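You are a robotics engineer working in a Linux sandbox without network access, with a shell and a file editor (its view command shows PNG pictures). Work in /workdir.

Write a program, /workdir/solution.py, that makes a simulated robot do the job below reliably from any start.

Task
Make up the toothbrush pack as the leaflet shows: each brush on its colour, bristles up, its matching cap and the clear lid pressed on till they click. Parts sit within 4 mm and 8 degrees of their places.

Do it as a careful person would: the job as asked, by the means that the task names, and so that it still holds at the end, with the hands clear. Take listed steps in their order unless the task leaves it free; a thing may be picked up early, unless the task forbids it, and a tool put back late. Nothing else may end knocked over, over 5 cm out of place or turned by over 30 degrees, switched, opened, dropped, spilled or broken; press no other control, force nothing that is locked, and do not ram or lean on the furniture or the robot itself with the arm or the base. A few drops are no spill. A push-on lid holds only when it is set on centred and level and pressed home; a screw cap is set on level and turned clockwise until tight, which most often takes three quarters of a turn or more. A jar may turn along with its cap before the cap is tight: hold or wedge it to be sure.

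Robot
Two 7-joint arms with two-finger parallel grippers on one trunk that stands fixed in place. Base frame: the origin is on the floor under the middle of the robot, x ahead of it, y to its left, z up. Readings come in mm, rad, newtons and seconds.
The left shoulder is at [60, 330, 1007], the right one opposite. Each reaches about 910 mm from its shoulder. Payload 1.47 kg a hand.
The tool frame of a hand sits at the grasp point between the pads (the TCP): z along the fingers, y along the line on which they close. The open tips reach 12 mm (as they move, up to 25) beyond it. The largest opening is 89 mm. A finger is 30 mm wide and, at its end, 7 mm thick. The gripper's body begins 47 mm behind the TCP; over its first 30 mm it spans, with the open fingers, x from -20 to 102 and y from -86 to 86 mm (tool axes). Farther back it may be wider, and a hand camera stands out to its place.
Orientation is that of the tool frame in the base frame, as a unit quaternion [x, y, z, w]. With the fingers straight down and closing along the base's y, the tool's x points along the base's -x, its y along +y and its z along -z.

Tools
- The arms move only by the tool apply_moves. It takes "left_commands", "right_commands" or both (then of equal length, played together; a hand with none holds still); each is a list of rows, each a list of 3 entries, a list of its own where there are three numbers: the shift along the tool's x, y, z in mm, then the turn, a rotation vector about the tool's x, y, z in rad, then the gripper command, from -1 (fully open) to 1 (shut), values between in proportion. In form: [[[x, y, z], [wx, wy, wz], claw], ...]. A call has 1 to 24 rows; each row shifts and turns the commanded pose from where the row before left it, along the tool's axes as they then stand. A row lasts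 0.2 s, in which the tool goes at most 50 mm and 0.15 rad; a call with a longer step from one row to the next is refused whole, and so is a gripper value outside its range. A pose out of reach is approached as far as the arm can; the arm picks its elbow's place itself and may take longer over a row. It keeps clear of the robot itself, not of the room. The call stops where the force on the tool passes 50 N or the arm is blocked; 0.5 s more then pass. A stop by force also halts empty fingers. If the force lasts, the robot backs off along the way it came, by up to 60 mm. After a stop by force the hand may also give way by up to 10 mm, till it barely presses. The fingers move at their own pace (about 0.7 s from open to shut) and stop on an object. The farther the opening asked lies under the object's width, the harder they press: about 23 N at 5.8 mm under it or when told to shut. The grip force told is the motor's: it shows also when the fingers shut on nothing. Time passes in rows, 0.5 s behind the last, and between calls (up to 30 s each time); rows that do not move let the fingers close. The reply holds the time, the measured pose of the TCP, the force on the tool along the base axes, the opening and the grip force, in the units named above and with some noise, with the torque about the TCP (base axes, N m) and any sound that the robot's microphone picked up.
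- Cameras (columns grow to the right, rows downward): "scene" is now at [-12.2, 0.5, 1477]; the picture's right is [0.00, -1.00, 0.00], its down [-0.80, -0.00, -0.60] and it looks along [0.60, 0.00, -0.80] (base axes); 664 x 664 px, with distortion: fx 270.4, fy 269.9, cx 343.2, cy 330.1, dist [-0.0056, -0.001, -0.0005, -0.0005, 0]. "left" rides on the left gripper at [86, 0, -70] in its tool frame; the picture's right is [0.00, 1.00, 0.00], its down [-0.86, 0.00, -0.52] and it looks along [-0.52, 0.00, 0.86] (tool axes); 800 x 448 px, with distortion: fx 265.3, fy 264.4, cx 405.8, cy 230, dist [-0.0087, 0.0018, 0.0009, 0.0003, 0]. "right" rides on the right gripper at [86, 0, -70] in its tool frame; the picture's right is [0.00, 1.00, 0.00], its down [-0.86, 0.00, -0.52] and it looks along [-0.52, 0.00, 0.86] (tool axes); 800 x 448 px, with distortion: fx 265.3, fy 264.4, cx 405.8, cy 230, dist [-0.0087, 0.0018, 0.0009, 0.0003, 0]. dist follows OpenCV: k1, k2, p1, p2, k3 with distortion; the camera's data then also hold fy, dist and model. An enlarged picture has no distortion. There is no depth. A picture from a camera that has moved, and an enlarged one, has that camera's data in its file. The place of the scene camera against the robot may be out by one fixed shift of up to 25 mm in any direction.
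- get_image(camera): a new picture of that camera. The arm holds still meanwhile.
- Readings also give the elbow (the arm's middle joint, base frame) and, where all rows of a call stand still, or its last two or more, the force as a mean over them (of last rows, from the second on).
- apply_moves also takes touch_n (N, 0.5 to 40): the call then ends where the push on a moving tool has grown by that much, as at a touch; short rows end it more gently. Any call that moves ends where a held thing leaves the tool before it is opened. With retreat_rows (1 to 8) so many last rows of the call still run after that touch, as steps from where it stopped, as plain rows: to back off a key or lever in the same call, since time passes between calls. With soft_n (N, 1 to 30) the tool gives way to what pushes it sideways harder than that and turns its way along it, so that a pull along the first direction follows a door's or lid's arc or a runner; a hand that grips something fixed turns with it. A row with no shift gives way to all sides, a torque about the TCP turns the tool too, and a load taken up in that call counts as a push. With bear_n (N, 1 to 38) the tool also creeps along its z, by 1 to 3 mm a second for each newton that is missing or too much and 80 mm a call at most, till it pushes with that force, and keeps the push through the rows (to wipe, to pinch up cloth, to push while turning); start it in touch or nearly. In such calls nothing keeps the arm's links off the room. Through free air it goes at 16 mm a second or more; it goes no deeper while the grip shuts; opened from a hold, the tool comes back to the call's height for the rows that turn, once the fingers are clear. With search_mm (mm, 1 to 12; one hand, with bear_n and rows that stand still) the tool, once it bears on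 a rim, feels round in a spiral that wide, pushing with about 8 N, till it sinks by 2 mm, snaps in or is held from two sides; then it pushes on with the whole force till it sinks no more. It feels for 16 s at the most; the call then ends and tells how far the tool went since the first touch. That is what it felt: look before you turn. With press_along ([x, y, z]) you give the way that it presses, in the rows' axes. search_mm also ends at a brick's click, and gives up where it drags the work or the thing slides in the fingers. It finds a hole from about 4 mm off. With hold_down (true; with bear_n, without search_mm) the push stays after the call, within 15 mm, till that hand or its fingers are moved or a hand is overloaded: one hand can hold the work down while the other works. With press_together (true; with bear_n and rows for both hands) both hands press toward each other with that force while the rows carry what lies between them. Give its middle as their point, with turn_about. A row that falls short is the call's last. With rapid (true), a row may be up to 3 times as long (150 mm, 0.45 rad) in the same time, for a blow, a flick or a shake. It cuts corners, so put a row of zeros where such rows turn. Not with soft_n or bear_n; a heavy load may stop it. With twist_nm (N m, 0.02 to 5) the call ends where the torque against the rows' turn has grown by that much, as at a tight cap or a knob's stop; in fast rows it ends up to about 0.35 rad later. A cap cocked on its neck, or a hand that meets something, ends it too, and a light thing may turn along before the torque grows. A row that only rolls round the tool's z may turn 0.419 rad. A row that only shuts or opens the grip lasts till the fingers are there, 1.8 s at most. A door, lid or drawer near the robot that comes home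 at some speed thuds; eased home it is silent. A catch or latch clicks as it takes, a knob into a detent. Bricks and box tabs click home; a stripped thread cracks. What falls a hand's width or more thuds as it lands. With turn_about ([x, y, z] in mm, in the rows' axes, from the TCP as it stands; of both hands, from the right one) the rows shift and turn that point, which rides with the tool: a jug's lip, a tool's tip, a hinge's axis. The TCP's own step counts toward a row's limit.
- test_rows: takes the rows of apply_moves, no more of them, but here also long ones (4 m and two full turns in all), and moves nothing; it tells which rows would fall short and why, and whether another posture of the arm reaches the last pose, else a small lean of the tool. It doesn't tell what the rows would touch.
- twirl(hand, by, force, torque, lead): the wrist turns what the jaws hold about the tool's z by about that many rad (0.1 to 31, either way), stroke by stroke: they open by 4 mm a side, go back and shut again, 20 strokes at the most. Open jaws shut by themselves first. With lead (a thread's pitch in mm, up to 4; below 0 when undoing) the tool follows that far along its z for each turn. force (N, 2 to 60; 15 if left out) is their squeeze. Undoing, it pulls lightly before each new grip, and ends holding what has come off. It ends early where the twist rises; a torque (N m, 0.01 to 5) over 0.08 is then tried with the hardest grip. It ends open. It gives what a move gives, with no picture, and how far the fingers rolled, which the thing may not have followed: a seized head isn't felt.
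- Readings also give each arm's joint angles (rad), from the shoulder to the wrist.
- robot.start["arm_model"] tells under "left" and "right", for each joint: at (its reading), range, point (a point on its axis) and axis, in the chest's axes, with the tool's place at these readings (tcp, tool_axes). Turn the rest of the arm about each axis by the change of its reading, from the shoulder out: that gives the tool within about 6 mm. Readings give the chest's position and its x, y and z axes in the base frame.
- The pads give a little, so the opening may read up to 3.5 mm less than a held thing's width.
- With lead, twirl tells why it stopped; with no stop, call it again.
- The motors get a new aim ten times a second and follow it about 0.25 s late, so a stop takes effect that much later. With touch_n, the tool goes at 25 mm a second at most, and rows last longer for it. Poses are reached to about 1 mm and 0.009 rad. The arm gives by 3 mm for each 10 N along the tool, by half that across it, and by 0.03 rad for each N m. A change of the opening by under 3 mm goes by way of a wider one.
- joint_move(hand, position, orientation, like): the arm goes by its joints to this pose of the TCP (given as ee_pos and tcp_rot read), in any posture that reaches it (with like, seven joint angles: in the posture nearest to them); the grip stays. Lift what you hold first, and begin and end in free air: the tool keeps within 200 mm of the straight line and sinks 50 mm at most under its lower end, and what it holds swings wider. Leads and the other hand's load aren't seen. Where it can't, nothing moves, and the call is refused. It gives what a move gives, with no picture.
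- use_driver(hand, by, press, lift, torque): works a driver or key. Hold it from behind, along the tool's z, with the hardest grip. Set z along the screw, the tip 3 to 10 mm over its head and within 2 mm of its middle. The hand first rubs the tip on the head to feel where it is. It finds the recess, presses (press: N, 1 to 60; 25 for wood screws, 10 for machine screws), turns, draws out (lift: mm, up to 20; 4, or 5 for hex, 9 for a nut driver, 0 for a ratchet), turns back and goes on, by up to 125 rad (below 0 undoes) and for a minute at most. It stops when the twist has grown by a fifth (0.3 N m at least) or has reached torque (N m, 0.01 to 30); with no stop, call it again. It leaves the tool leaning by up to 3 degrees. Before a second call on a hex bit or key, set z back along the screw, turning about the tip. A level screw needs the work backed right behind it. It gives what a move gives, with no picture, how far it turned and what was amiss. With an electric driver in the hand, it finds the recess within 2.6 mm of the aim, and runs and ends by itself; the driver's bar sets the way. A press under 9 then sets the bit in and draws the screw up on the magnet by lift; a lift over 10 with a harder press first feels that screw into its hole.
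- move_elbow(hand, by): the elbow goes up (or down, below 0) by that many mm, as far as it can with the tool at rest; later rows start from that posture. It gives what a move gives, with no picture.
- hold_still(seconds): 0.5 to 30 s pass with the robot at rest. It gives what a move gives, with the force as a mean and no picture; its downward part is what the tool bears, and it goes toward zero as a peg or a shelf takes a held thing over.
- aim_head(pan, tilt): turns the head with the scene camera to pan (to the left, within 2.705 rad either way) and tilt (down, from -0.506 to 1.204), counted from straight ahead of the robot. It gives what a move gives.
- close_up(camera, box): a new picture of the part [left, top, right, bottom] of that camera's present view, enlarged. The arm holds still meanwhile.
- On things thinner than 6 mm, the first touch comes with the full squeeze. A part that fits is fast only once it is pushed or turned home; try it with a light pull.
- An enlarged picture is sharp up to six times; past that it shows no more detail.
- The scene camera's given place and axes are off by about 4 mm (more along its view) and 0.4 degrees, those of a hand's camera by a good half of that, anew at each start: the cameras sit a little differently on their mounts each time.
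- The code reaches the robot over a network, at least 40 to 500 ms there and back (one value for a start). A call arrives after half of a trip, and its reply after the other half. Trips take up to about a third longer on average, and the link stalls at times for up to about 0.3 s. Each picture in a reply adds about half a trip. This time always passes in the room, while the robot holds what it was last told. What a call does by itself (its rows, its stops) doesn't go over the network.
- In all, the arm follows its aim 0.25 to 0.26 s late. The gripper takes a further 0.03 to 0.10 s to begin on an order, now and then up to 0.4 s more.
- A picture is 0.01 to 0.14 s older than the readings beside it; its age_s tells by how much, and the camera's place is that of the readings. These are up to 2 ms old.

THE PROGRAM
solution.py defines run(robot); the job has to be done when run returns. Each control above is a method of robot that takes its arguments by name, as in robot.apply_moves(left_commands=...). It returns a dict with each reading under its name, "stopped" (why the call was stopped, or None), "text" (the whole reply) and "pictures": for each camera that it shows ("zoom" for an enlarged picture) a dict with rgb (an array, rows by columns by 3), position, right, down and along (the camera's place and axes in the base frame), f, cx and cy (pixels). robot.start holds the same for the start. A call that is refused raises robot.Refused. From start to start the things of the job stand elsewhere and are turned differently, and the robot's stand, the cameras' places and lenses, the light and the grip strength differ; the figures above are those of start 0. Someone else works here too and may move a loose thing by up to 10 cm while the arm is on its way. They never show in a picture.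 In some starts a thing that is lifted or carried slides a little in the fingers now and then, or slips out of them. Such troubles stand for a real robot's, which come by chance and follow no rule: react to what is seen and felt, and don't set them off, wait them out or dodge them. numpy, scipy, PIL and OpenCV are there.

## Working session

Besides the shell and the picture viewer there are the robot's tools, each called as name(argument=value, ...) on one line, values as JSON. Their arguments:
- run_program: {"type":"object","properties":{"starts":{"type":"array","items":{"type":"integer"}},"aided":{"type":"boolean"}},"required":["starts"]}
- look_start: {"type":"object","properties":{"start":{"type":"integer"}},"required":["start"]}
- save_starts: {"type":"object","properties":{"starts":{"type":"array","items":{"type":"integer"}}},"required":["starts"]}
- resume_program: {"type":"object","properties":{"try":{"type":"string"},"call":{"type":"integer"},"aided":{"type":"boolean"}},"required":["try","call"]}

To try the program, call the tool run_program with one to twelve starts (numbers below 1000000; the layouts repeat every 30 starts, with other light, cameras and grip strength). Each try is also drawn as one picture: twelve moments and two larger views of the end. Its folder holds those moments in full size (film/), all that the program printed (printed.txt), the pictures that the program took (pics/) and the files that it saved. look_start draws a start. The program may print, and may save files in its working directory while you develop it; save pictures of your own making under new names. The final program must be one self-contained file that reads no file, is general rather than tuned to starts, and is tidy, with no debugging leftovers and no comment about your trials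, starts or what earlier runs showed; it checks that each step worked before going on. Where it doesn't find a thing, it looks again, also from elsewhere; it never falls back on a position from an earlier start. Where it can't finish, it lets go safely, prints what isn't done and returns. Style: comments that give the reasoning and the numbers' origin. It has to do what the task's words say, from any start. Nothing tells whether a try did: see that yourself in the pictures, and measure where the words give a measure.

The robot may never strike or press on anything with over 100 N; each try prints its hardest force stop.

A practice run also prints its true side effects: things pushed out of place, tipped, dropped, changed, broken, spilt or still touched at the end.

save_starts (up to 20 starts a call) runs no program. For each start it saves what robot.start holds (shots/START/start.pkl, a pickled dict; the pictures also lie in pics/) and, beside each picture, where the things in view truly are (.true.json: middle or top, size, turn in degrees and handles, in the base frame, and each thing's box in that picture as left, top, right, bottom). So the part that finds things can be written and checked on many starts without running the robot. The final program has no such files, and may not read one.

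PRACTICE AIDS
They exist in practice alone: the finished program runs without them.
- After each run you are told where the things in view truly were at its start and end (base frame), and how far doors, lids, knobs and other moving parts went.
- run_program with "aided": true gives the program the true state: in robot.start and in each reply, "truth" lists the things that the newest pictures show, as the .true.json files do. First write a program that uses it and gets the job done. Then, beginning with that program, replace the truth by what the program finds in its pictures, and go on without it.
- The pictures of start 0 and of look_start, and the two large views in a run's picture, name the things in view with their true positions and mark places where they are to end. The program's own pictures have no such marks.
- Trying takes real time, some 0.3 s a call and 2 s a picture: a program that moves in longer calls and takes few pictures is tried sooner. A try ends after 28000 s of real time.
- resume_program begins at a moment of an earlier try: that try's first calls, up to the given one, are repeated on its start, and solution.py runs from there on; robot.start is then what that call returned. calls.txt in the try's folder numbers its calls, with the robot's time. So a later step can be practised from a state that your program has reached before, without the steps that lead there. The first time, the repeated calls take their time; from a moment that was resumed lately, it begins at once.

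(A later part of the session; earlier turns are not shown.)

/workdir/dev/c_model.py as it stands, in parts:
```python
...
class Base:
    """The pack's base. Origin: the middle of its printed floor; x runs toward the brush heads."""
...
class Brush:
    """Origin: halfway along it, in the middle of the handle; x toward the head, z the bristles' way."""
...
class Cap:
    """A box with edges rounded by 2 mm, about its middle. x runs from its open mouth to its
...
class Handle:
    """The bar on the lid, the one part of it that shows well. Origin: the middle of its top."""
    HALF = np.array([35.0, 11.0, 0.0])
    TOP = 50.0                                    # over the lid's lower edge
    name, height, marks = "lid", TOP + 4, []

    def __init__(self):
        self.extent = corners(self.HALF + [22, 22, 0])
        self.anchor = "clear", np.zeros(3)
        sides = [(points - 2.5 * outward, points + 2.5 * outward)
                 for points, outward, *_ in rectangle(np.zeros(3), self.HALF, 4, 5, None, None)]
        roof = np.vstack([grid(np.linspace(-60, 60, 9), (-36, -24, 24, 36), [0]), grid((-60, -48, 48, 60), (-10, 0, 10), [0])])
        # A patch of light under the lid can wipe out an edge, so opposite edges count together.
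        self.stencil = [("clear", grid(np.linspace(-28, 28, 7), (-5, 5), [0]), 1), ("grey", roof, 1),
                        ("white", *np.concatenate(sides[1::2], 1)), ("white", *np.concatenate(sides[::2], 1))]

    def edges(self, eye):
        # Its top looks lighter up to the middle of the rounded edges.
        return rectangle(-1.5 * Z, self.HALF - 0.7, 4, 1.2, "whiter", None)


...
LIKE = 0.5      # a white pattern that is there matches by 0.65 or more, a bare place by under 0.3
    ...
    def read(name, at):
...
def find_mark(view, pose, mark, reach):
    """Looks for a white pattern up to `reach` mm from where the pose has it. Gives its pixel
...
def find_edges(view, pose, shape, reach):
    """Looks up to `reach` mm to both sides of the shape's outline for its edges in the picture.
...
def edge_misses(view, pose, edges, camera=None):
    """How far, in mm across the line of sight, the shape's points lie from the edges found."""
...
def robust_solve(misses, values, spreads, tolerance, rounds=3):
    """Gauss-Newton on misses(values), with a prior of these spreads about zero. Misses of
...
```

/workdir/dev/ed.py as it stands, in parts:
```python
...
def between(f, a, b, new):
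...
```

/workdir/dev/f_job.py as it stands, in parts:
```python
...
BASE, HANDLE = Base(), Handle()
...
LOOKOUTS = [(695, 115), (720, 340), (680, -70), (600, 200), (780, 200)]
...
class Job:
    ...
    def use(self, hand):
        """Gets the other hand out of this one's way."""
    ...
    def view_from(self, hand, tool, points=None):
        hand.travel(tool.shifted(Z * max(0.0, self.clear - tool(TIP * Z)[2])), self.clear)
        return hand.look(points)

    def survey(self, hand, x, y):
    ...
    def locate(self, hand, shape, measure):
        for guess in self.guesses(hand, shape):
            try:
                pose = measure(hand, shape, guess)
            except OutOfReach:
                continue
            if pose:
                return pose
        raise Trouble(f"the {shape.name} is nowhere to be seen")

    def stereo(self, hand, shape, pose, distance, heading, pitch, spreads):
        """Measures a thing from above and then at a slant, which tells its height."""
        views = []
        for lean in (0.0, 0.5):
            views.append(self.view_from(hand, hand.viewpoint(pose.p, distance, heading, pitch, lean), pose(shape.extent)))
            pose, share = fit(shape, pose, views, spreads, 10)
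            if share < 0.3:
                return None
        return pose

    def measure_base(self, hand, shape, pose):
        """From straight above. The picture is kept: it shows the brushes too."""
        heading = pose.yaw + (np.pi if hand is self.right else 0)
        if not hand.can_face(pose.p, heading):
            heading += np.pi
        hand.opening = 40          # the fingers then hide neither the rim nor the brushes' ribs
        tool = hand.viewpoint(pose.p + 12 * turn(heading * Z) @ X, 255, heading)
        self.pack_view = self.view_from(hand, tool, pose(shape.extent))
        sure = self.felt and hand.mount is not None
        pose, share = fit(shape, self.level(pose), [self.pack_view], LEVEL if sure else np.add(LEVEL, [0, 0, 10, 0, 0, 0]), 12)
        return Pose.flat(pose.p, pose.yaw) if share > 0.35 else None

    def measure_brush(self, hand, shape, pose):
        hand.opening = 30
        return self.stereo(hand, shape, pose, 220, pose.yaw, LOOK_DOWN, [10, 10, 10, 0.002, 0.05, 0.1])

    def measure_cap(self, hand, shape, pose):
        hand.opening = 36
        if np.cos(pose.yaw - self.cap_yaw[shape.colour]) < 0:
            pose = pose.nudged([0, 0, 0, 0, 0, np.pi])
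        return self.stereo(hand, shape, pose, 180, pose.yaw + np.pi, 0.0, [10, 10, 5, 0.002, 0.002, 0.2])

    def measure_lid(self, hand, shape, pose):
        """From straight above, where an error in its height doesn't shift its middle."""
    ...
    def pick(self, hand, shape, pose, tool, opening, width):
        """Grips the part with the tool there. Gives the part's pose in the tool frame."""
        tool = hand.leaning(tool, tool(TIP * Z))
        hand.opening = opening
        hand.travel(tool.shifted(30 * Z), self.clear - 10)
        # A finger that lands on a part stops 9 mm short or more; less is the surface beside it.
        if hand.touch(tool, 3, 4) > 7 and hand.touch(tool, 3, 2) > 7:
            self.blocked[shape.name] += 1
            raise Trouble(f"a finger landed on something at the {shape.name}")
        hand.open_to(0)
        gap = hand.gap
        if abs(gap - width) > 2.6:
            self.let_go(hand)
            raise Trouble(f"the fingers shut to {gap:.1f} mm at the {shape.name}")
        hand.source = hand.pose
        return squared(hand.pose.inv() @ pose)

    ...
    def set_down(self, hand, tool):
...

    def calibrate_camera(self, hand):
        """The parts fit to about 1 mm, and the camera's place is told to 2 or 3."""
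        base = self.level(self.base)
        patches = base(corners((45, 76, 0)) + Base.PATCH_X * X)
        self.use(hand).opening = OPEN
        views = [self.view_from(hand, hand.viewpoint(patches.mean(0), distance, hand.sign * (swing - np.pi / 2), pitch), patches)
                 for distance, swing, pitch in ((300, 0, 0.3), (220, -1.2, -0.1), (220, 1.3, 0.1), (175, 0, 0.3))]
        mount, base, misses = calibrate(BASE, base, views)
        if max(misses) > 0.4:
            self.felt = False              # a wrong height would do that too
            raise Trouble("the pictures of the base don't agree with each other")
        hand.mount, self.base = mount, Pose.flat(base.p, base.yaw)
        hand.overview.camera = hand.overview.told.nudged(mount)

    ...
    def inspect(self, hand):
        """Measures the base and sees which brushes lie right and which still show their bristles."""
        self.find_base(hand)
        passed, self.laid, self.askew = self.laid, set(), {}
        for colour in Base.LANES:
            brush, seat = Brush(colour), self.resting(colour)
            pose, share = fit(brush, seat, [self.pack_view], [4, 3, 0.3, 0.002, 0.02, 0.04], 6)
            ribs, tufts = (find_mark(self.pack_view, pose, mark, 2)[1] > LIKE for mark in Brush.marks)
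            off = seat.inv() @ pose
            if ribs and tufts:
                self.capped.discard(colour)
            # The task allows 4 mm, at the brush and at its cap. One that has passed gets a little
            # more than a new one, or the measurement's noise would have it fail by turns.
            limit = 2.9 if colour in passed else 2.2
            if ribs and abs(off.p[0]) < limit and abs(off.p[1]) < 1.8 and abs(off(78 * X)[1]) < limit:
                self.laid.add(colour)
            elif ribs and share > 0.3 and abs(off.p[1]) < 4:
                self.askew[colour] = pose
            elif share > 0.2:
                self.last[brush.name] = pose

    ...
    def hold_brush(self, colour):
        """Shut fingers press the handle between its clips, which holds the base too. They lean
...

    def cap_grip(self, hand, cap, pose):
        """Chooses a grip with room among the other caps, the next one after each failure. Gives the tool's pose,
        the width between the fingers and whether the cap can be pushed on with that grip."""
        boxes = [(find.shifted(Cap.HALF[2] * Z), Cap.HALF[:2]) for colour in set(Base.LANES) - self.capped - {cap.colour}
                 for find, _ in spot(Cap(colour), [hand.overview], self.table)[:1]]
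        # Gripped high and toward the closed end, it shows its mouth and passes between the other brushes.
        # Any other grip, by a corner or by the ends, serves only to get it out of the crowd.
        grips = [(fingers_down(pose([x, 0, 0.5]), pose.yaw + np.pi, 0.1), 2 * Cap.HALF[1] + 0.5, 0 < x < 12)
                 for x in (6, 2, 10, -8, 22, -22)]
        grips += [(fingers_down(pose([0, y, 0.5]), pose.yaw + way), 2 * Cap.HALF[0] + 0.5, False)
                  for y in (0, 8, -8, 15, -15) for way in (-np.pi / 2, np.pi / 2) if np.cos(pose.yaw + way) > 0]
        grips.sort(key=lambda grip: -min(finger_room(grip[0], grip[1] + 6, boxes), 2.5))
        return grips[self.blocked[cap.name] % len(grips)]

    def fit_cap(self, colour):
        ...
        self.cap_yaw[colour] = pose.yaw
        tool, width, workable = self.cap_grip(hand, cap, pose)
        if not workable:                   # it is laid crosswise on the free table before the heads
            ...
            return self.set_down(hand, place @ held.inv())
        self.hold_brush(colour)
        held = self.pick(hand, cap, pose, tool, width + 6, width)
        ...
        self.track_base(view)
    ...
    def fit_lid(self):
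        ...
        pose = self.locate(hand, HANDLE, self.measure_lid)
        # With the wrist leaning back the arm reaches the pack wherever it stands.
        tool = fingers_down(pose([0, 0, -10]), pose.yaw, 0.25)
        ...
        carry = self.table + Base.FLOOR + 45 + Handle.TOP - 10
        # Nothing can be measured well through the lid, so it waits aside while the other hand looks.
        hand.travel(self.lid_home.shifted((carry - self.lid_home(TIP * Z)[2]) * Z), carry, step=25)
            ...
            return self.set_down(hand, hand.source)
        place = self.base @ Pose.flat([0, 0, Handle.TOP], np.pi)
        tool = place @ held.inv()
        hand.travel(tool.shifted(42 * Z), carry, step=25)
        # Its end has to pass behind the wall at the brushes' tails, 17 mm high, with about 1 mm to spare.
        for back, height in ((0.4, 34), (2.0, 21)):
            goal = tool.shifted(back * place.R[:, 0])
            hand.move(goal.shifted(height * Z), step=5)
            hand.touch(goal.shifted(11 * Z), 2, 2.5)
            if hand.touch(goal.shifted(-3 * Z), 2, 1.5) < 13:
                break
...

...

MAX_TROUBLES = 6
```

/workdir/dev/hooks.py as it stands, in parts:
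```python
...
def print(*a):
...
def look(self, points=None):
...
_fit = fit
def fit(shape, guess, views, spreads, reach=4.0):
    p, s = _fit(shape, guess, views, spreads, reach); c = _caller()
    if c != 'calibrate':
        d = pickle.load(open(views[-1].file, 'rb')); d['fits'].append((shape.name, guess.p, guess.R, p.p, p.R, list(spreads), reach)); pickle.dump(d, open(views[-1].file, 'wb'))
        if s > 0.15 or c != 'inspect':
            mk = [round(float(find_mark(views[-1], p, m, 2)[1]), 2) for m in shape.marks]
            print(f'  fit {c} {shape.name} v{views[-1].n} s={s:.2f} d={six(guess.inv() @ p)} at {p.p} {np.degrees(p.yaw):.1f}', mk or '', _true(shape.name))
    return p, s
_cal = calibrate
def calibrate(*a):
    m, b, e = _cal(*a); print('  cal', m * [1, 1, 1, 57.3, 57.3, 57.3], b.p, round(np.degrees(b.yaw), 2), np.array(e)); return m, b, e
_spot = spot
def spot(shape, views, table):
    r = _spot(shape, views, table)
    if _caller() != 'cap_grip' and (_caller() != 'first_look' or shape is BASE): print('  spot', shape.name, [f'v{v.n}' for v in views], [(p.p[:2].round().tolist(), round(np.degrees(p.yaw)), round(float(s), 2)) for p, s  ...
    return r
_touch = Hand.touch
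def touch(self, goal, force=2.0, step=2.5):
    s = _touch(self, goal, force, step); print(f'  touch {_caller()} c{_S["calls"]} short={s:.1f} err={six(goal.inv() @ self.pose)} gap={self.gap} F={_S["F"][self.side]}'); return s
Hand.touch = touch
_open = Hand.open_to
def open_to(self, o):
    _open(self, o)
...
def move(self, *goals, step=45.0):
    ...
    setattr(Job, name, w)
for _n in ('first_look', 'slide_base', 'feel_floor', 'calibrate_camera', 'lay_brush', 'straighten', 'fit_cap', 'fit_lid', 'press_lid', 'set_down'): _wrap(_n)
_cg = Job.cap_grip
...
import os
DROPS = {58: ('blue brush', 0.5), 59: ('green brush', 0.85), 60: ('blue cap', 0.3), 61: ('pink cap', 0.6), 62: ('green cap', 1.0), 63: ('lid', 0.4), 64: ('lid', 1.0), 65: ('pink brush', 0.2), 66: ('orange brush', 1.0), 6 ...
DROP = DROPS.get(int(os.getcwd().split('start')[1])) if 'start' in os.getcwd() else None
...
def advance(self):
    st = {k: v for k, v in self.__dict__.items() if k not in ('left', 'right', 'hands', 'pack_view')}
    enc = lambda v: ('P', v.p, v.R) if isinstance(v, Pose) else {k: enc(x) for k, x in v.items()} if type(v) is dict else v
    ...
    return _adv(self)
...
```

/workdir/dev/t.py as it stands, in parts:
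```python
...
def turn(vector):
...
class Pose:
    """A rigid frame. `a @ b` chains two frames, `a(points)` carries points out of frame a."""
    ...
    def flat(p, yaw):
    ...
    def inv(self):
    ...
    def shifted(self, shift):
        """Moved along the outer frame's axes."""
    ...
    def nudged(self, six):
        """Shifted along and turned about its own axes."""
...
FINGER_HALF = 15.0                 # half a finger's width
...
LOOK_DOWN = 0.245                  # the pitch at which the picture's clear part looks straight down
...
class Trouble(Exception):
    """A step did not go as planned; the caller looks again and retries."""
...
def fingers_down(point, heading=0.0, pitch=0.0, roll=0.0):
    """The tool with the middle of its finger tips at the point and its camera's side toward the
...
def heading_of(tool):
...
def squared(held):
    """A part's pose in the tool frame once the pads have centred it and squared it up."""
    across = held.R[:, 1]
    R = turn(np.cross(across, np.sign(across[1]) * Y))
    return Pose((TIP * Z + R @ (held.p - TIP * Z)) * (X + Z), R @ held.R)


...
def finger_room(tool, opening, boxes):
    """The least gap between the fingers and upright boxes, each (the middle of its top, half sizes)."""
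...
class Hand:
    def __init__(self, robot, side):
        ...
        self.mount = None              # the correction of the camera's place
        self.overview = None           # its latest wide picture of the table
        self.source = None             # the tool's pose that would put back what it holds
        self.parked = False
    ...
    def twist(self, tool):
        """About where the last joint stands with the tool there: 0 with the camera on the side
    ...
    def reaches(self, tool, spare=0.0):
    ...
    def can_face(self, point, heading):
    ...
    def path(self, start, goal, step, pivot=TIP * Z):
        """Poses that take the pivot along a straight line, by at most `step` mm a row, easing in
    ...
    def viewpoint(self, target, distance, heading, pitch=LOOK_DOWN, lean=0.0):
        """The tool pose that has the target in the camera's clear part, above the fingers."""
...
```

View /tmp/a.png

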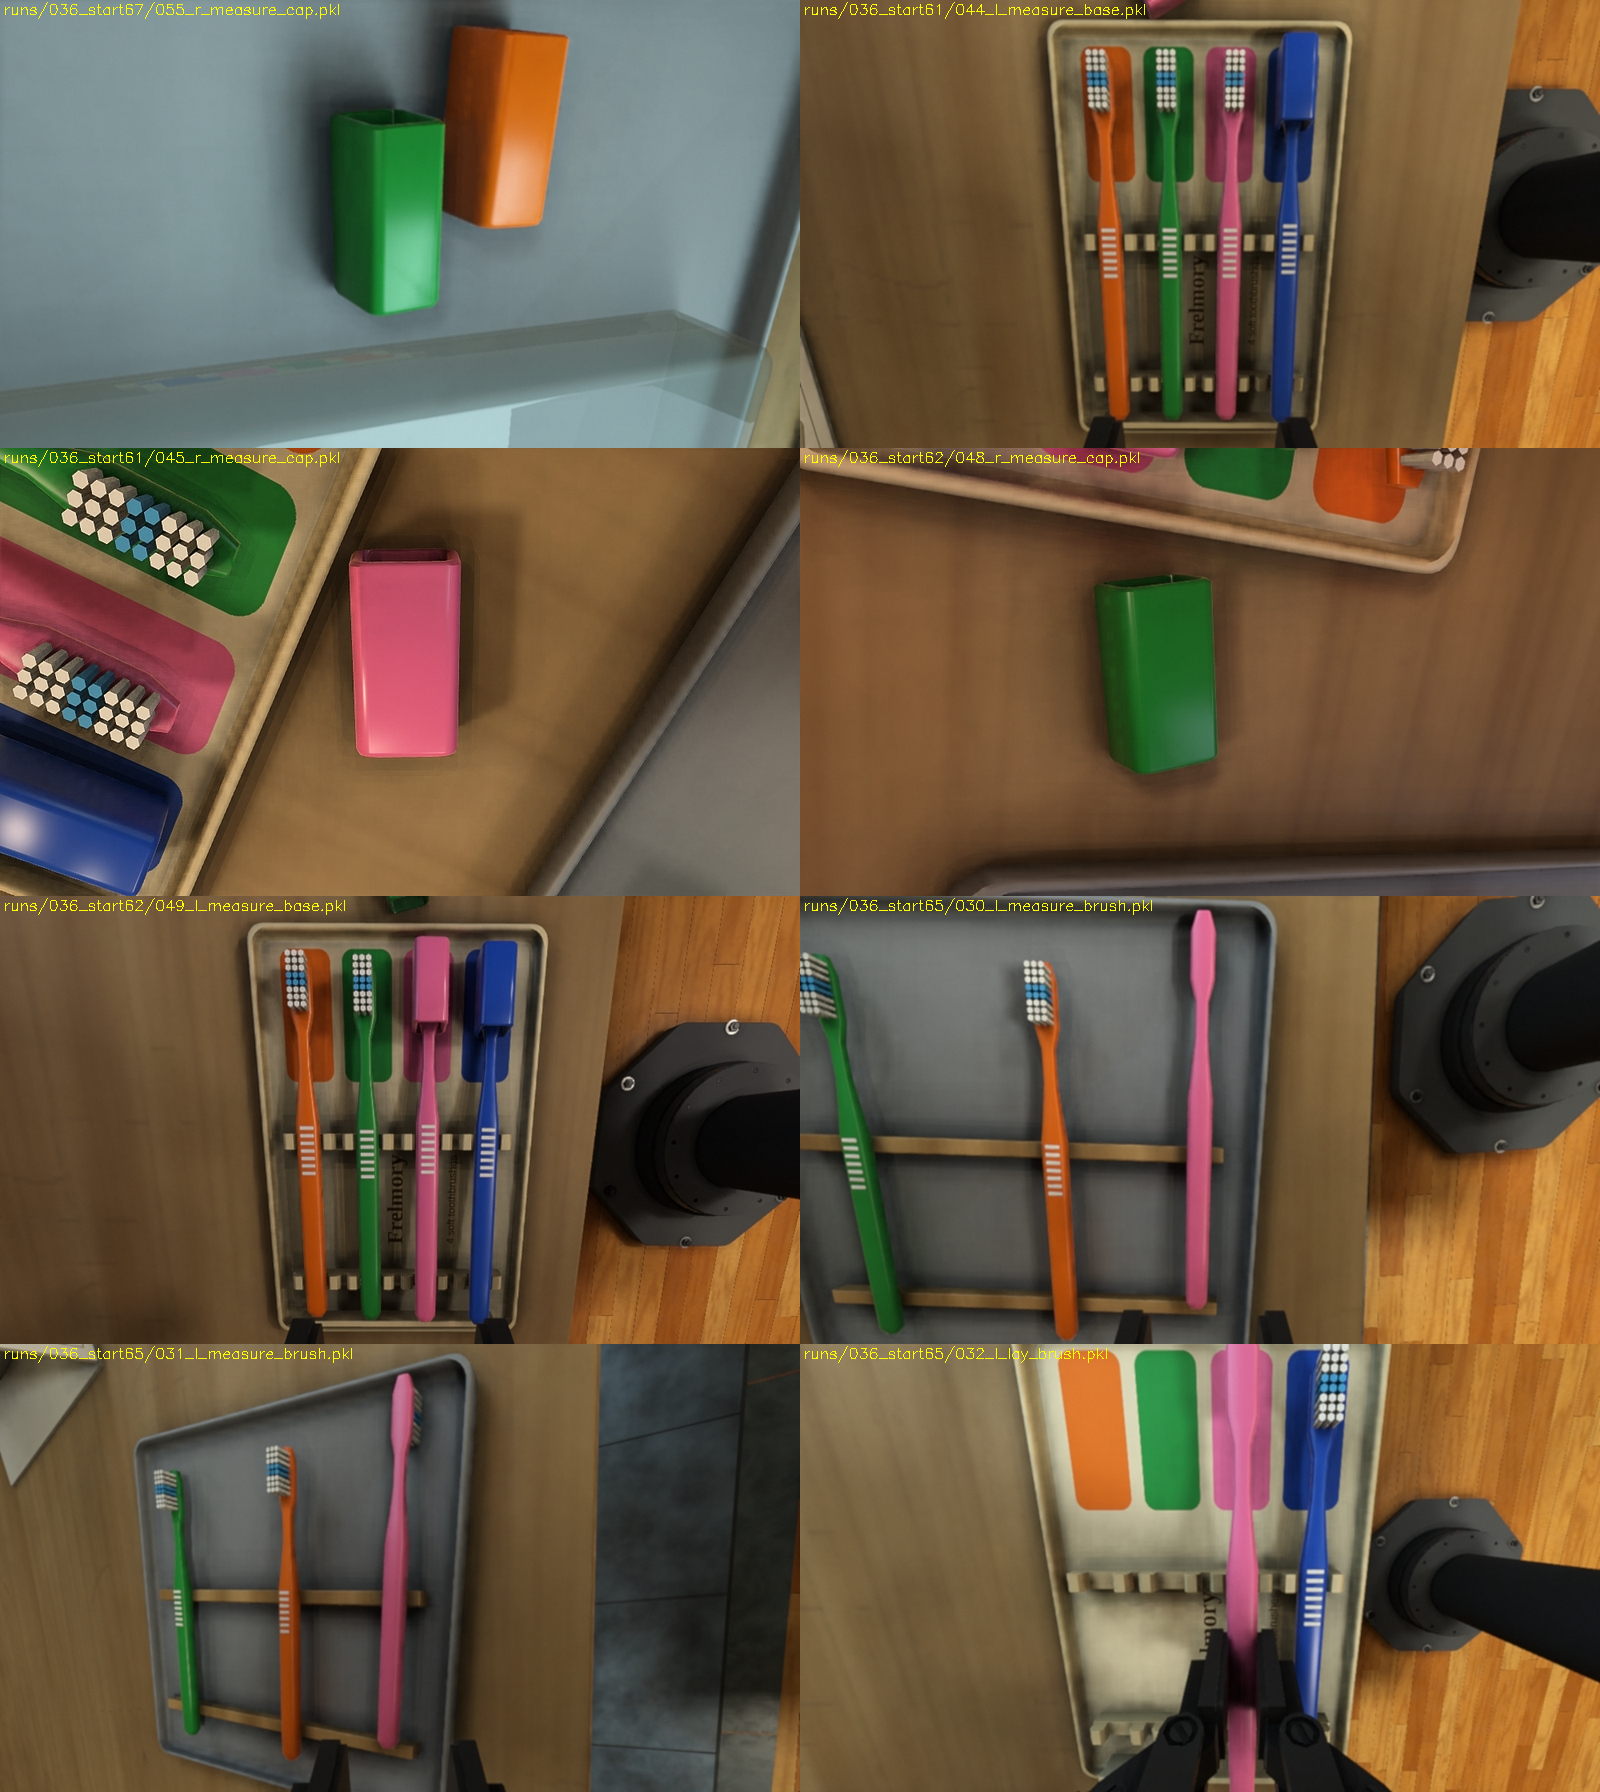

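```bash
cd /workdir; python3 - <<'E'
import glob,re,numpy as np
for f in sorted(glob.glob('runs/029*/log.txt')+glob.glob('runs/03[2356]*/log.txt')):
    t=open(f).read()
    cz=[float(m.split()[2]) for m in re.findall(r'fit check_grip \w+ cap .*?d=\[(.*?)\]',t)]
    felt=[float(x) for x in re.findall(r'fit fit_cap \w+ brush.*\n(?:.*move.*\n)?  touch fit_cap c\d+ short=([-\d.]+)',t)]
    bz=[(lambda d:(float(d[2]),float(d[4])))(m.split()) for m in re.findall(r'fit check_grip \w+ brush .*?d=\[(.*?)\]',t)]
    lid=re.findall(r'touch fit_lid c\d+ short=([-\d.]+)',t)
    o=[b for b in bz if b[0]<-2]
    if (cz and min(cz)<-2) or (felt and max(felt)>8.5) or o or (lid and float(lid[-1])>9.5): print(f[5:16],'capz',cz,'felt',felt,'brush',o,'lid',lid)
E
```

```text
029_start21 capz [-0.4, -0.1, -0.6, -0.6] felt [5.9, 5.9, 5.6, 6.3] brush [(-3.6, 4.4)] lid ['1.7', '17.4', '17.3']
029_start22 capz [-0.9, -0.6, 0.2, -0.3] felt [6.4, 6.0, 6.0, 6.2] brush [(-3.6, 5.9)] lid ['-0.3', '11.4', '11.3']
029_start29 capz [-0.2, 0.1, 0.1, -0.8] felt [5.8, 5.1, 5.6, 6.1] brush [] lid ['-0.4', '7.8', '0.0', '10.3']
032_start25 capz [-0.2, -0.1, 0.3, 0.0] felt [6.1, 6.7, 5.9, 5.7] brush [] lid ['0.6', '13.1', '-0.1', '13.8', '-0.7', '10.7']
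032_start28 capz [-1.6, -0.6, -0.1, -0.9] felt [8.8, 6.8, 5.7, 6.3] brush [] lid ['0.6', '8.4']
032_start32 capz [0.0, -1.1, 0.1, -0.7] felt [5.6, 7.6, 5.4, 6.7] brush [(-2.2, -1.1)] lid ['-0.8', '7.8']
032_start37 capz [-0.3, 0.1, 0.7, -1.0] felt [5.9, 6.3, 5.1, 5.9] brush [] lid ['-0.7', '10.9']
033_start40 capz [0.5, -1.1, 0.3, -0.5] felt [5.1, 6.4, 5.1, 6.1] brush [] lid ['-0.1', '12.0']
033_start41 capz [0.5, -1.9, 0.8, -0.2] felt [5.8, 8.3, 4.7, 6.4] brush [(-2.8, 6.0)] lid ['-0.3', '10.8']
035_start46 capz [-0.4, -0.6, -0.6, -0.4] felt [6.1, 5.8, 6.0, 5.7] brush [(-2.4, 3.3), (-2.8, 5.2), (-2.4, 2.0)] lid ['-0.8', '7.0']
035_start47 capz [-0.4, 0.0, -0.0, 0.2] felt [6.6, 6.4, 6.1, 5.9] brush [] lid ['-0.7', '12.8']
035_start48 capz [-1.6, -0.1, -0.1, -0.2] felt [8.4, 6.4, 5.6, 6.5] brush [] lid ['4.6', '16.2', '3.5', '18.1']
035_start50 capz [-0.8, -0.2, 0.3, -0.4] felt [6.2, 5.7, 5.1, 6.4] brush [(-2.6, 5.2)] lid ['-0.1', '7.3']
035_start51 capz [-0.7, -0.7, -0.5, -0.6] felt [6.3, 6.1, 5.4, 5.9] brush [(-2.8, 4.7)] lid ['0.0', '7.7']
035_start53 capz [-0.7, 0.6, 0.2, -0.4] felt [5.9, 4.2, 5.8, 5.8] brush [(-2.6, 5.8)] lid ['-0.5', '5.0']
035_start55 capz [-0.8, -0.4, -0.7, -0.0] felt [6.4, 7.0, 6.7, 6.0] brush [(-5.7, 4.9)] lid ['-0.7', '2.9']
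035_start56 capz [0.3, -1.5, 0.3, 0.8] felt [6.0, 6.1, 5.7, 5.4] brush [(-4.6, 0.9)] lid ['0.4', '12.8']
036_start58 capz [0.2, -2.8, -0.1, -0.2] felt [5.4, 6.1, 5.5, 6.0] brush [(-4.1, 4.4)] lid ['-0.2', '7.5']
036_start65 capz [] felt [] brush [(-2.1, 4.3)] lid []
```

```bash
cd /workdir; python3 - <<'E'
import sys; sys.path.insert(0,'dev'); from ed import *
# fit: spreads in the level frame
between(M, 'def fit(shape', 'def calibrate', '''def fit(shape, guess, views, spreads, reach=4.0):
    """Fits the shape's pose to the views. `spreads` tell how unsure the guess is along and about
    level axes that head its way. Gives the pose and the share of the outline in sight that lies on edges."""
    level, six = Pose.flat(guess.p, guess.yaw), np.zeros(6)

    def posed(values):
        return level.nudged(values) @ level.inv() @ guess

    def misses(values):
        return np.concatenate([edge_misses(view, posed(values), e) for view, e in zip(views, edges)])

    while True:
        edges = [find_edges(view, posed(six), shape, reach) for view in views]
        if min(len(e[0]) for e in edges) < 12:
            return guess, 0.0
        six = robust_solve(misses, six, spreads, max(0.15, reach / 4))
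        if reach < 0.7:
            return posed(six), (abs(misses(six)) < 0.5).sum() / sum(e[3] for e in edges)
        reach *= 0.6


''')
sub(M, '''    TOP = 50.0                                    # over the lid's lower edge
''', '''    TOP = 50.0                                    # over the lid's lower edge
    HEIGHT, LID_HALF = 16.0, np.array([103.5, 69.5])      # the handle over the lid's roof, and that roof
''')
sub(H, "    across = held.R[:, 1]\n", "    across = held.R[:, abs(held.R[1]).argmax()]\n")
sub(H, "        self.overview = None           # its latest wide picture of the table\n", "        self.view = None               # its latest picture\n        self.overview = None           # its latest wide picture of the table\n")

sub(J, '''        return hand.look(points)
''', '''        hand.view = hand.look(points)
        return hand.view
''')
between(J, '    def stereo(', '    def measure_base', '''    def stereo(self, hand, shape, pose, distance, heading, pitch, spreads, rolls=(0,)):
        """Measures a thing from above and then at a slant, which tells its height.
        Of the rolls about its length it takes the one that fits best."""
        views = []
        for lean in (0.0, 0.5):
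            views.append(self.view_from(hand, hand.viewpoint(pose.p, distance, heading, pitch, lean), pose(shape.extent)))
            guesses = [Pose.flat(pose.p, pose.yaw) @ Pose(R=turn(roll * X)) for roll in rolls]
            pose, share = max((fit(shape, guess, views, spreads, 10) for guess in guesses), key=lambda result: result[1])
            if share < 0.3:
                return None
        return pose

''')
sub(J, '"""From straight above. The picture is kept: it shows the brushes too."""', '"""From straight above, in a picture that shows the brushes too."""')
sub(J, "self.pack_view = self.view_from(hand, tool, pose(shape.extent))", "view = self.view_from(hand, tool, pose(shape.extent))")
sub(J, "self.level(pose), [self.pack_view]", "self.level(pose), [view]")
sub(J, "fit(brush, seat, [self.pack_view]", "fit(brush, seat, [hand.view]")
sub(J, "find_mark(self.pack_view,", "find_mark(hand.view,")
sub(J, '''        return self.stereo(hand, shape, pose, 220, pose.yaw, LOOK_DOWN, [10, 10, 10, 0.002, 0.05, 0.1])
''', '''        pose = self.stereo(hand, shape, pose, 220, pose.yaw, LOOK_DOWN, [10, 10, 10, 0.002, 0.05, 0.1])
        return pose if pose and any(find_mark(hand.view, pose, mark, 2)[1] > LIKE for mark in shape.marks) else None
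''')
sub(J, "[10, 10, 5, 0.002, 0.002, 0.2])\n\n    def measure_lid", "[10, 10, 5, 0.002, 0.002, 0.2], (0, np.pi / 2))\n\n    def measure_lid")
sub(J, 'raise Trouble(f"the {shape.name} is nowhere to be seen")', 'raise Trouble(f"the {shape.name} is nowhere to be seen, right side up")')
sub(J, '''        if abs(gap - width) > 2.6:
''', '''        if abs(gap - width) > 2.6:
            self.blocked[shape.name] += gap > 3        # on nothing: it has been moved, and the grip may do
''')
between(J, '    def cap_grip(', '        self.hold_brush(colour)', '''    def spare_place(self):
        """For a cap: crosswise on the free table before the heads, its mouth away from the robot."""
        return self.base @ Pose.flat([Base.HALF[0] + 21, 0, Cap.HALF[2] - Base.FLOOR], -np.pi / 2)

    def cap_grip(self, hand, cap, pose):
        """Chooses a grip with room among the other caps and the lid, and another after each failure.
        Gives the tool's pose, the width between the fingers and whether the cap can be pushed on so."""
        level, upright = Pose.flat(pose.p, pose.yaw), pose.R[2, 2] > 0.7
        length, width = 2 * Cap.HALF[[0, 1 if upright else 2]] + 0.5
        boxes = [(find.shifted(Cap.HALF[2] * Z), Cap.HALF[:2]) for colour in set(Base.LANES) - self.capped - {cap.colour}
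                 for find, _ in spot(Cap(colour), [hand.overview], self.table)[:1]]
        boxes += [(find.shifted(-Handle.HEIGHT * Z), Handle.LID_HALF)      # light on a tray scores up to 0.83
                  for find, score in spot(HANDLE, [hand.overview], self.table) if score > 0.85]

        def room(grip):
            return min(finger_room(grip[0], grip[1] + 6, boxes), 2.5)

        # Gripped high and toward the closed end, it shows its mouth and passes between the other brushes.
        # The rounded edges let a finger into a gap that is 1.5 mm too narrow.
        usual = [(fingers_down(level([x, y, 0.5]), pose.yaw + np.pi, 0.1), width, True) for x in (6, 2, 10) for y in (0, -2, 2)]
        usual = [grip for grip in usual if upright and hand.can_face(pose.p, pose.yaw + np.pi) and room(grip) > -1.5]
        # Any other grip, by a corner or by the ends, serves only to take it to the spare place.
        spare, others = self.spare_place(), []
        for offsets, ways, span in ((np.outer((0, -22, 22), X), (np.pi, 0), width),
                                    (np.outer((0, 12, -12), Y), (np.pi / 2, -np.pi / 2), length)):
            ways = [way for way in ways if hand.can_face(pose.p, pose.yaw + way)]
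            if ways:
                way = min(ways, key=lambda way: abs(hand.twist(fingers_down(spare.p, spare.yaw + way))))
                others += [(fingers_down(level(offset + 0.5 * Z), pose.yaw + way), span, False) for offset in offsets]
        grips = sorted(usual, key=room, reverse=True)[:1] + sorted(others, key=room, reverse=True)
        return grips[self.blocked[cap.name] % len(grips)]

    def move_cap(self, hand, cap, pose, tool, width):
        """Takes it to the spare place, the other way round where the wrist can't turn so far."""
        held = self.pick(hand, cap, Pose.flat(pose.p, pose.yaw), tool, width + 6, width)
        place = self.spare_place()
        if not hand.can_face(place.p, heading_of(place @ held.inv())):
            place = place.nudged([0, 0, 0, 0, 0, np.pi])
        self.last[cap.name], self.cap_yaw[cap.colour], self.blocked[cap.name] = place, place.yaw, 0
        self.set_down(hand, place @ held.inv())

    def stand_cap_up(self, hand, cap, pose):
        """Grips a cap that lies on its wide side by its ends and pitches it by 72 degrees; past 51 it
        falls upright. At both pitches the fingers' corners and the camera just clear what is below."""
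        heading = max(pose.yaw + np.pi / 2, pose.yaw - np.pi / 2, key=np.sin)
        start, end = (fingers_down(pose.p + rise * Z, heading, pitch) @ Pose([2.5, 0, 3]) for pitch, rise in ((-0.35, 0), (0.9, 3.5)))
        self.pick(hand, cap, pose, start, 2 * Cap.HALF[0] + 6.5, 2 * Cap.HALF[0] + 0.5)
        self.last[cap.name] = pose
        self.set_down(hand, end)

    def fit_cap(self, colour):
        hand, cap, brush = self.use(self.right), Cap(colour), Brush(colour)
        if self.blocked[cap.name]:
            self.survey(hand, *LOOKOUTS[0])
        pose = self.locate(hand, cap, self.measure_cap)
        self.cap_yaw[colour] = pose.yaw
        off = self.spare_place().inv() @ pose
        if pose.R[2, 2] < 0.7 and abs(off.p[1]) < 6 and abs(np.sin(off.yaw)) < 0.2:
            return self.stand_cap_up(hand, cap, pose)
        tool, width, usual = self.cap_grip(hand, cap, pose)
        if not usual:
            return self.move_cap(hand, cap, pose, tool, width)
''')
between(J, "        # With the wrist leaning back the arm reaches", "        # Nothing can be measured well", '''        place = self.base @ Pose.flat([0, 0, Handle.TOP], np.pi)
        # The grip is as deep as the roof allows. The wrist leans back only if the pack stands far off.
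        pitch = next((pitch for pitch in (0, 0.12) if hand.reaches(fingers_down(place.p + 40 * Z, place.yaw, pitch), 10)), 0.25)
        depth = Handle.HEIGHT - 1.5 - FINGER_HALF * pitch
        held = self.pick(hand, HANDLE, pose, fingers_down(pose(-depth * Z), pose.yaw, pitch), 40, 2 * Handle.HALF[1])
        hand.source = self.lid_home = self.lid_home or hand.source
        # The lid's edge passes 15 mm over the tipped-up brush tails.
        carry = place.p[2] + 45 - depth
''')
sub(J, "MAX_TROUBLES = 6", "MAX_TROUBLES = 12")
sub(K, "if k not in ('left', 'right', 'hands', 'pack_view')", "if k not in ('left', 'right', 'hands')")
sub(K, "'set_down'): _wrap", "'set_down', 'move_cap', 'stand_cap_up'): _wrap")
sub(K, "DROPS = {58: ('blue brush', 0.5), 59: ('green brush', 0.85), 60: ('blue cap', 0.3), 61: ('pink cap', 0.6), 62: ('green cap', 1.0), 63: ('lid', 0.4), 64: ('lid', 1.0), 65: ('pink brush', 0.2), 66: ('orange brush', 1.0), 67: ('blue cap', 0.7)}", "DROPS = {}")
sub(K, "at {p.p} {np.degrees(p.yaw):.1f}'", "at {p.p} {np.degrees(p.yaw):.1f}{\" ROLLED\" * int(p.R[2, 2] < 0.7)}'")
E
grep -h 'fit measure_lid' runs/03[356]*/log.txt | sed -E 's/.* at \[ *[-0-9.]+ +[-0-9.]+ +([0-9.]+) *\].*/\1/' | tr '\n' ' '; grep -n '== fit_cap' runs/036_start6[12]/log.txt | head -20; ls runs/036_start6[127]/*.st | tr '\n' ' '
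```

```text
792. 793.9 794.4 795. 796.5 792.3 792.2 791.6 791.4 792. 792.3 791.8 792.2 791.6 791.8 792.1 792.3 791.3 791.8 792.3 791.5 790.5 792. 791.3 791.3 791.6 791.8 800.2 792.3 791.6 792. 801.7 794.3 792.1 808.3 790.2 790.3 804.8 791.3 787.6 792.2 791.5 runs/036_start61/log.txt:71:== fit_cap ['blue'] c122 t=252.5
runs/036_start61/log.txt:92:== fit_cap ['pink'] c155 t=321.2
runs/036_start61/log.txt:107:== fit_cap ['pink'] c180 t=382.1
runs/036_start61/log.txt:122:== fit_cap ['pink'] c208 t=446.8
runs/036_start61/log.txt:135:== fit_cap ['pink'] c233 t=504.3
runs/036_start61/log.txt:148:== fit_cap ['pink'] c257 t=560.5
runs/036_start61/log.txt:161:== fit_cap ['pink'] c282 t=617.7
runs/036_start61/log.txt:174:== fit_cap ['pink'] c306 t=673.8
runs/036_start62/log.txt:71:== fit_cap ['blue'] c127 t=276.4
runs/036_start62/log.txt:92:== fit_cap ['pink'] c161 t=351.7
runs/036_start62/log.txt:113:== fit_cap ['green'] c193 t=425.0
runs/036_start62/log.txt:128:== fit_cap ['green'] c218 t=486.0
runs/036_start62/log.txt:143:== fit_cap ['green'] c246 t=552.2
runs/036_start62/log.txt:156:== fit_cap ['green'] c270 t=612.2
runs/036_start62/log.txt:169:== fit_cap ['green'] c294 t=671.5
runs/036_start62/log.txt:182:== fit_cap ['green'] c318 t=731.4
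runs/036_start62/log.txt:195:== fit_cap ['green'] c342 t=790.5
runs/036_start61/state0002.st runs/036_start61/state0006.st runs/036_start61/state0019.st runs/036_start61/state0037.st runs/036_start61/state0050.st runs/036_start61/state0067.st runs/036_start61/state0084.st runs/036_start61/state0101.st runs/036_start61/state0120.st runs/036_start61/state0150.st runs/036_start61/state0177.st runs/036_start61/state0205.st runs/036_start61/state0230.st runs/036_start61/state0254.st runs/036_start61/state0279.st runs/036_start61/state0303.st runs/036_start62/state0002.st runs/036_start62/state0006.st runs/036_start62/state0020.st runs/036_start62/state0041.st runs/036_start62/state0054.st runs/036_start62/state0071.st runs/036_start62/state0088.st runs/036_start62/state0105.st runs/036_start62/state0125.st runs/036_start62/state0155.st runs/036_start62/state0188.st runs/036_start62/state0215.st runs/036_start62/state0243.st runs/036_start62/state0267.st runs/036_start62/state0291.st runs/036_start62/state0315.st runs/036_start62/state0339.st runs/036_start67/state0002.st runs/036_start67/state0006.st runs/036_start67/state0020.st runs/036_start67/state0040.st runs/036_start67/state0053.st runs/036_start67/state0071.st runs/036_start67/state0088.st runs/036_start67/state0106.st runs/036_start67/state0124.st runs/036_start67/state0149.st runs/036_start67/state0183.st runs/036_start67/state0215.st runs/036_start67/state0243.st runs/036_start67/state0266.st runs/036_start67/state0282.st runs/036_start67/state0298.st runs/036_start67/state0313.st runs/036_start67/state0331.st runs/036_start67/state0358.st runs/036_start67/state0392.st 
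```

```bash
cd /workdir && cat dev/build.sh && wc -l dev/*.py && cat dev/a_geo.py
```

```text
#!/bin/bash
# build.sh [final | folder call]
cd /workdir; cat dev/a_geo.py dev/b_view.py dev/c_model.py dev/d_hand.py dev/f_job.py > solution.py
if [ "$1" != final ]; then cat dev/hooks.py >> solution.py; if [ -n "$2" ]; then echo "RESUME = ('$1', $2)"; else echo "RESUME = None"; fi >> solution.py; fi
python3 -m pyflakes solution.py 2>/dev/null | head; python3 -c "import solution" && wc -l solution.py
    77 dev/a_geo.py
    72 dev/b_view.py
   341 dev/c_model.py
    29 dev/col.py
   223 dev/d_hand.py
    17 dev/dbg.py
    66 dev/e1.py
    82 dev/e2.py
    11 dev/e3.py
     5 dev/ed.py
   571 dev/f_job.py
   140 dev/hooks.py
    63 dev/kin.py
    27 dev/ld.py
    51 dev/lib0.py
    46 dev/m1.py
     9 dev/m10.py
    18 dev/m11.py
    27 dev/m12.py
    10 dev/m13.py
     8 dev/m14.py
     8 dev/m15.py
    20 dev/m16.py
    12 dev/m17.py
    10 dev/m18.py
    14 dev/m19.py
    57 dev/m2.py
    57 dev/m2b.py
     9 dev/m3.py
    16 dev/m4.py
    12 dev/m5.py
    17 dev/m6.py
    18 dev/m7.py
    26 dev/m8.py
    15 dev/m9.py
    11 dev/mont.py
    12 dev/moved.py
    12 dev/peek.py
  1283 dev/t.py
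    10 dev/t1.py
    40 dev/tools.py
    11 dev/tr.py
    13 dev/v.py
  3576 total
from collections import Counter
from itertools import product, takewhile

import cv2
import numpy as np
from scipy.ndimage import map_coordinates, uniform_filter1d
from scipy.spatial.transform import Rotation

# ---------------------------------------------------------------- geometry (mm, rad)

X, Y, Z = np.eye(3)


def turn(vector):
    return Rotation.from_rotvec(vector).as_matrix()


def turn_vector(matrix):
    return Rotation.from_matrix(matrix).as_rotvec()


def wrap(angle):
    return (angle + np.pi) % (2 * np.pi) - np.pi


def unit(vectors):
    return vectors / np.maximum(np.linalg.norm(vectors, axis=-1, keepdims=True), 1e-9)


class Pose:
    """A rigid frame. `a @ b` chains two frames, `a(points)` carries points out of frame a."""

    def __init__(self, p=(0, 0, 0), R=None):
        self.p = np.array(p, float)
        self.R = np.eye(3) if R is None else np.array(R, float)

    @staticmethod
    def flat(p, yaw):
        return Pose(p, turn(yaw * Z))

    def __matmul__(self, other):
        return Pose(self(other.p), self.R @ other.R)

    def __call__(self, points):
        return np.asarray(points, float) @ self.R.T + self.p

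    def inv(self):
        return Pose(-self.p @ self.R, self.R.T)

    def shifted(self, shift):
        """Moved along the outer frame's axes."""
        return Pose(self.p + shift, self.R)

    def nudged(self, six):
        """Shifted along and turned about its own axes."""
        return self @ Pose(six[:3], turn(six[3:]))

    def six(self):
        return np.r_[self.p, turn_vector(self.R)]

    def distance(self, other):
        """(mm, rad) between two frames."""
        six = (self.inv() @ other).six()
        return np.linalg.norm(six[:3]), np.linalg.norm(six[3:])

    @property
    def yaw(self):
        return np.arctan2(self.R[1, 0], self.R[0, 0])


def grid(xs, ys, zs):
    return np.stack(np.meshgrid(xs, ys, zs, indexing="ij"), -1).reshape(-1, 3).astype(float)


def corners(half_sizes):
    return grid(*[(-h, h) for h in half_sizes])
```

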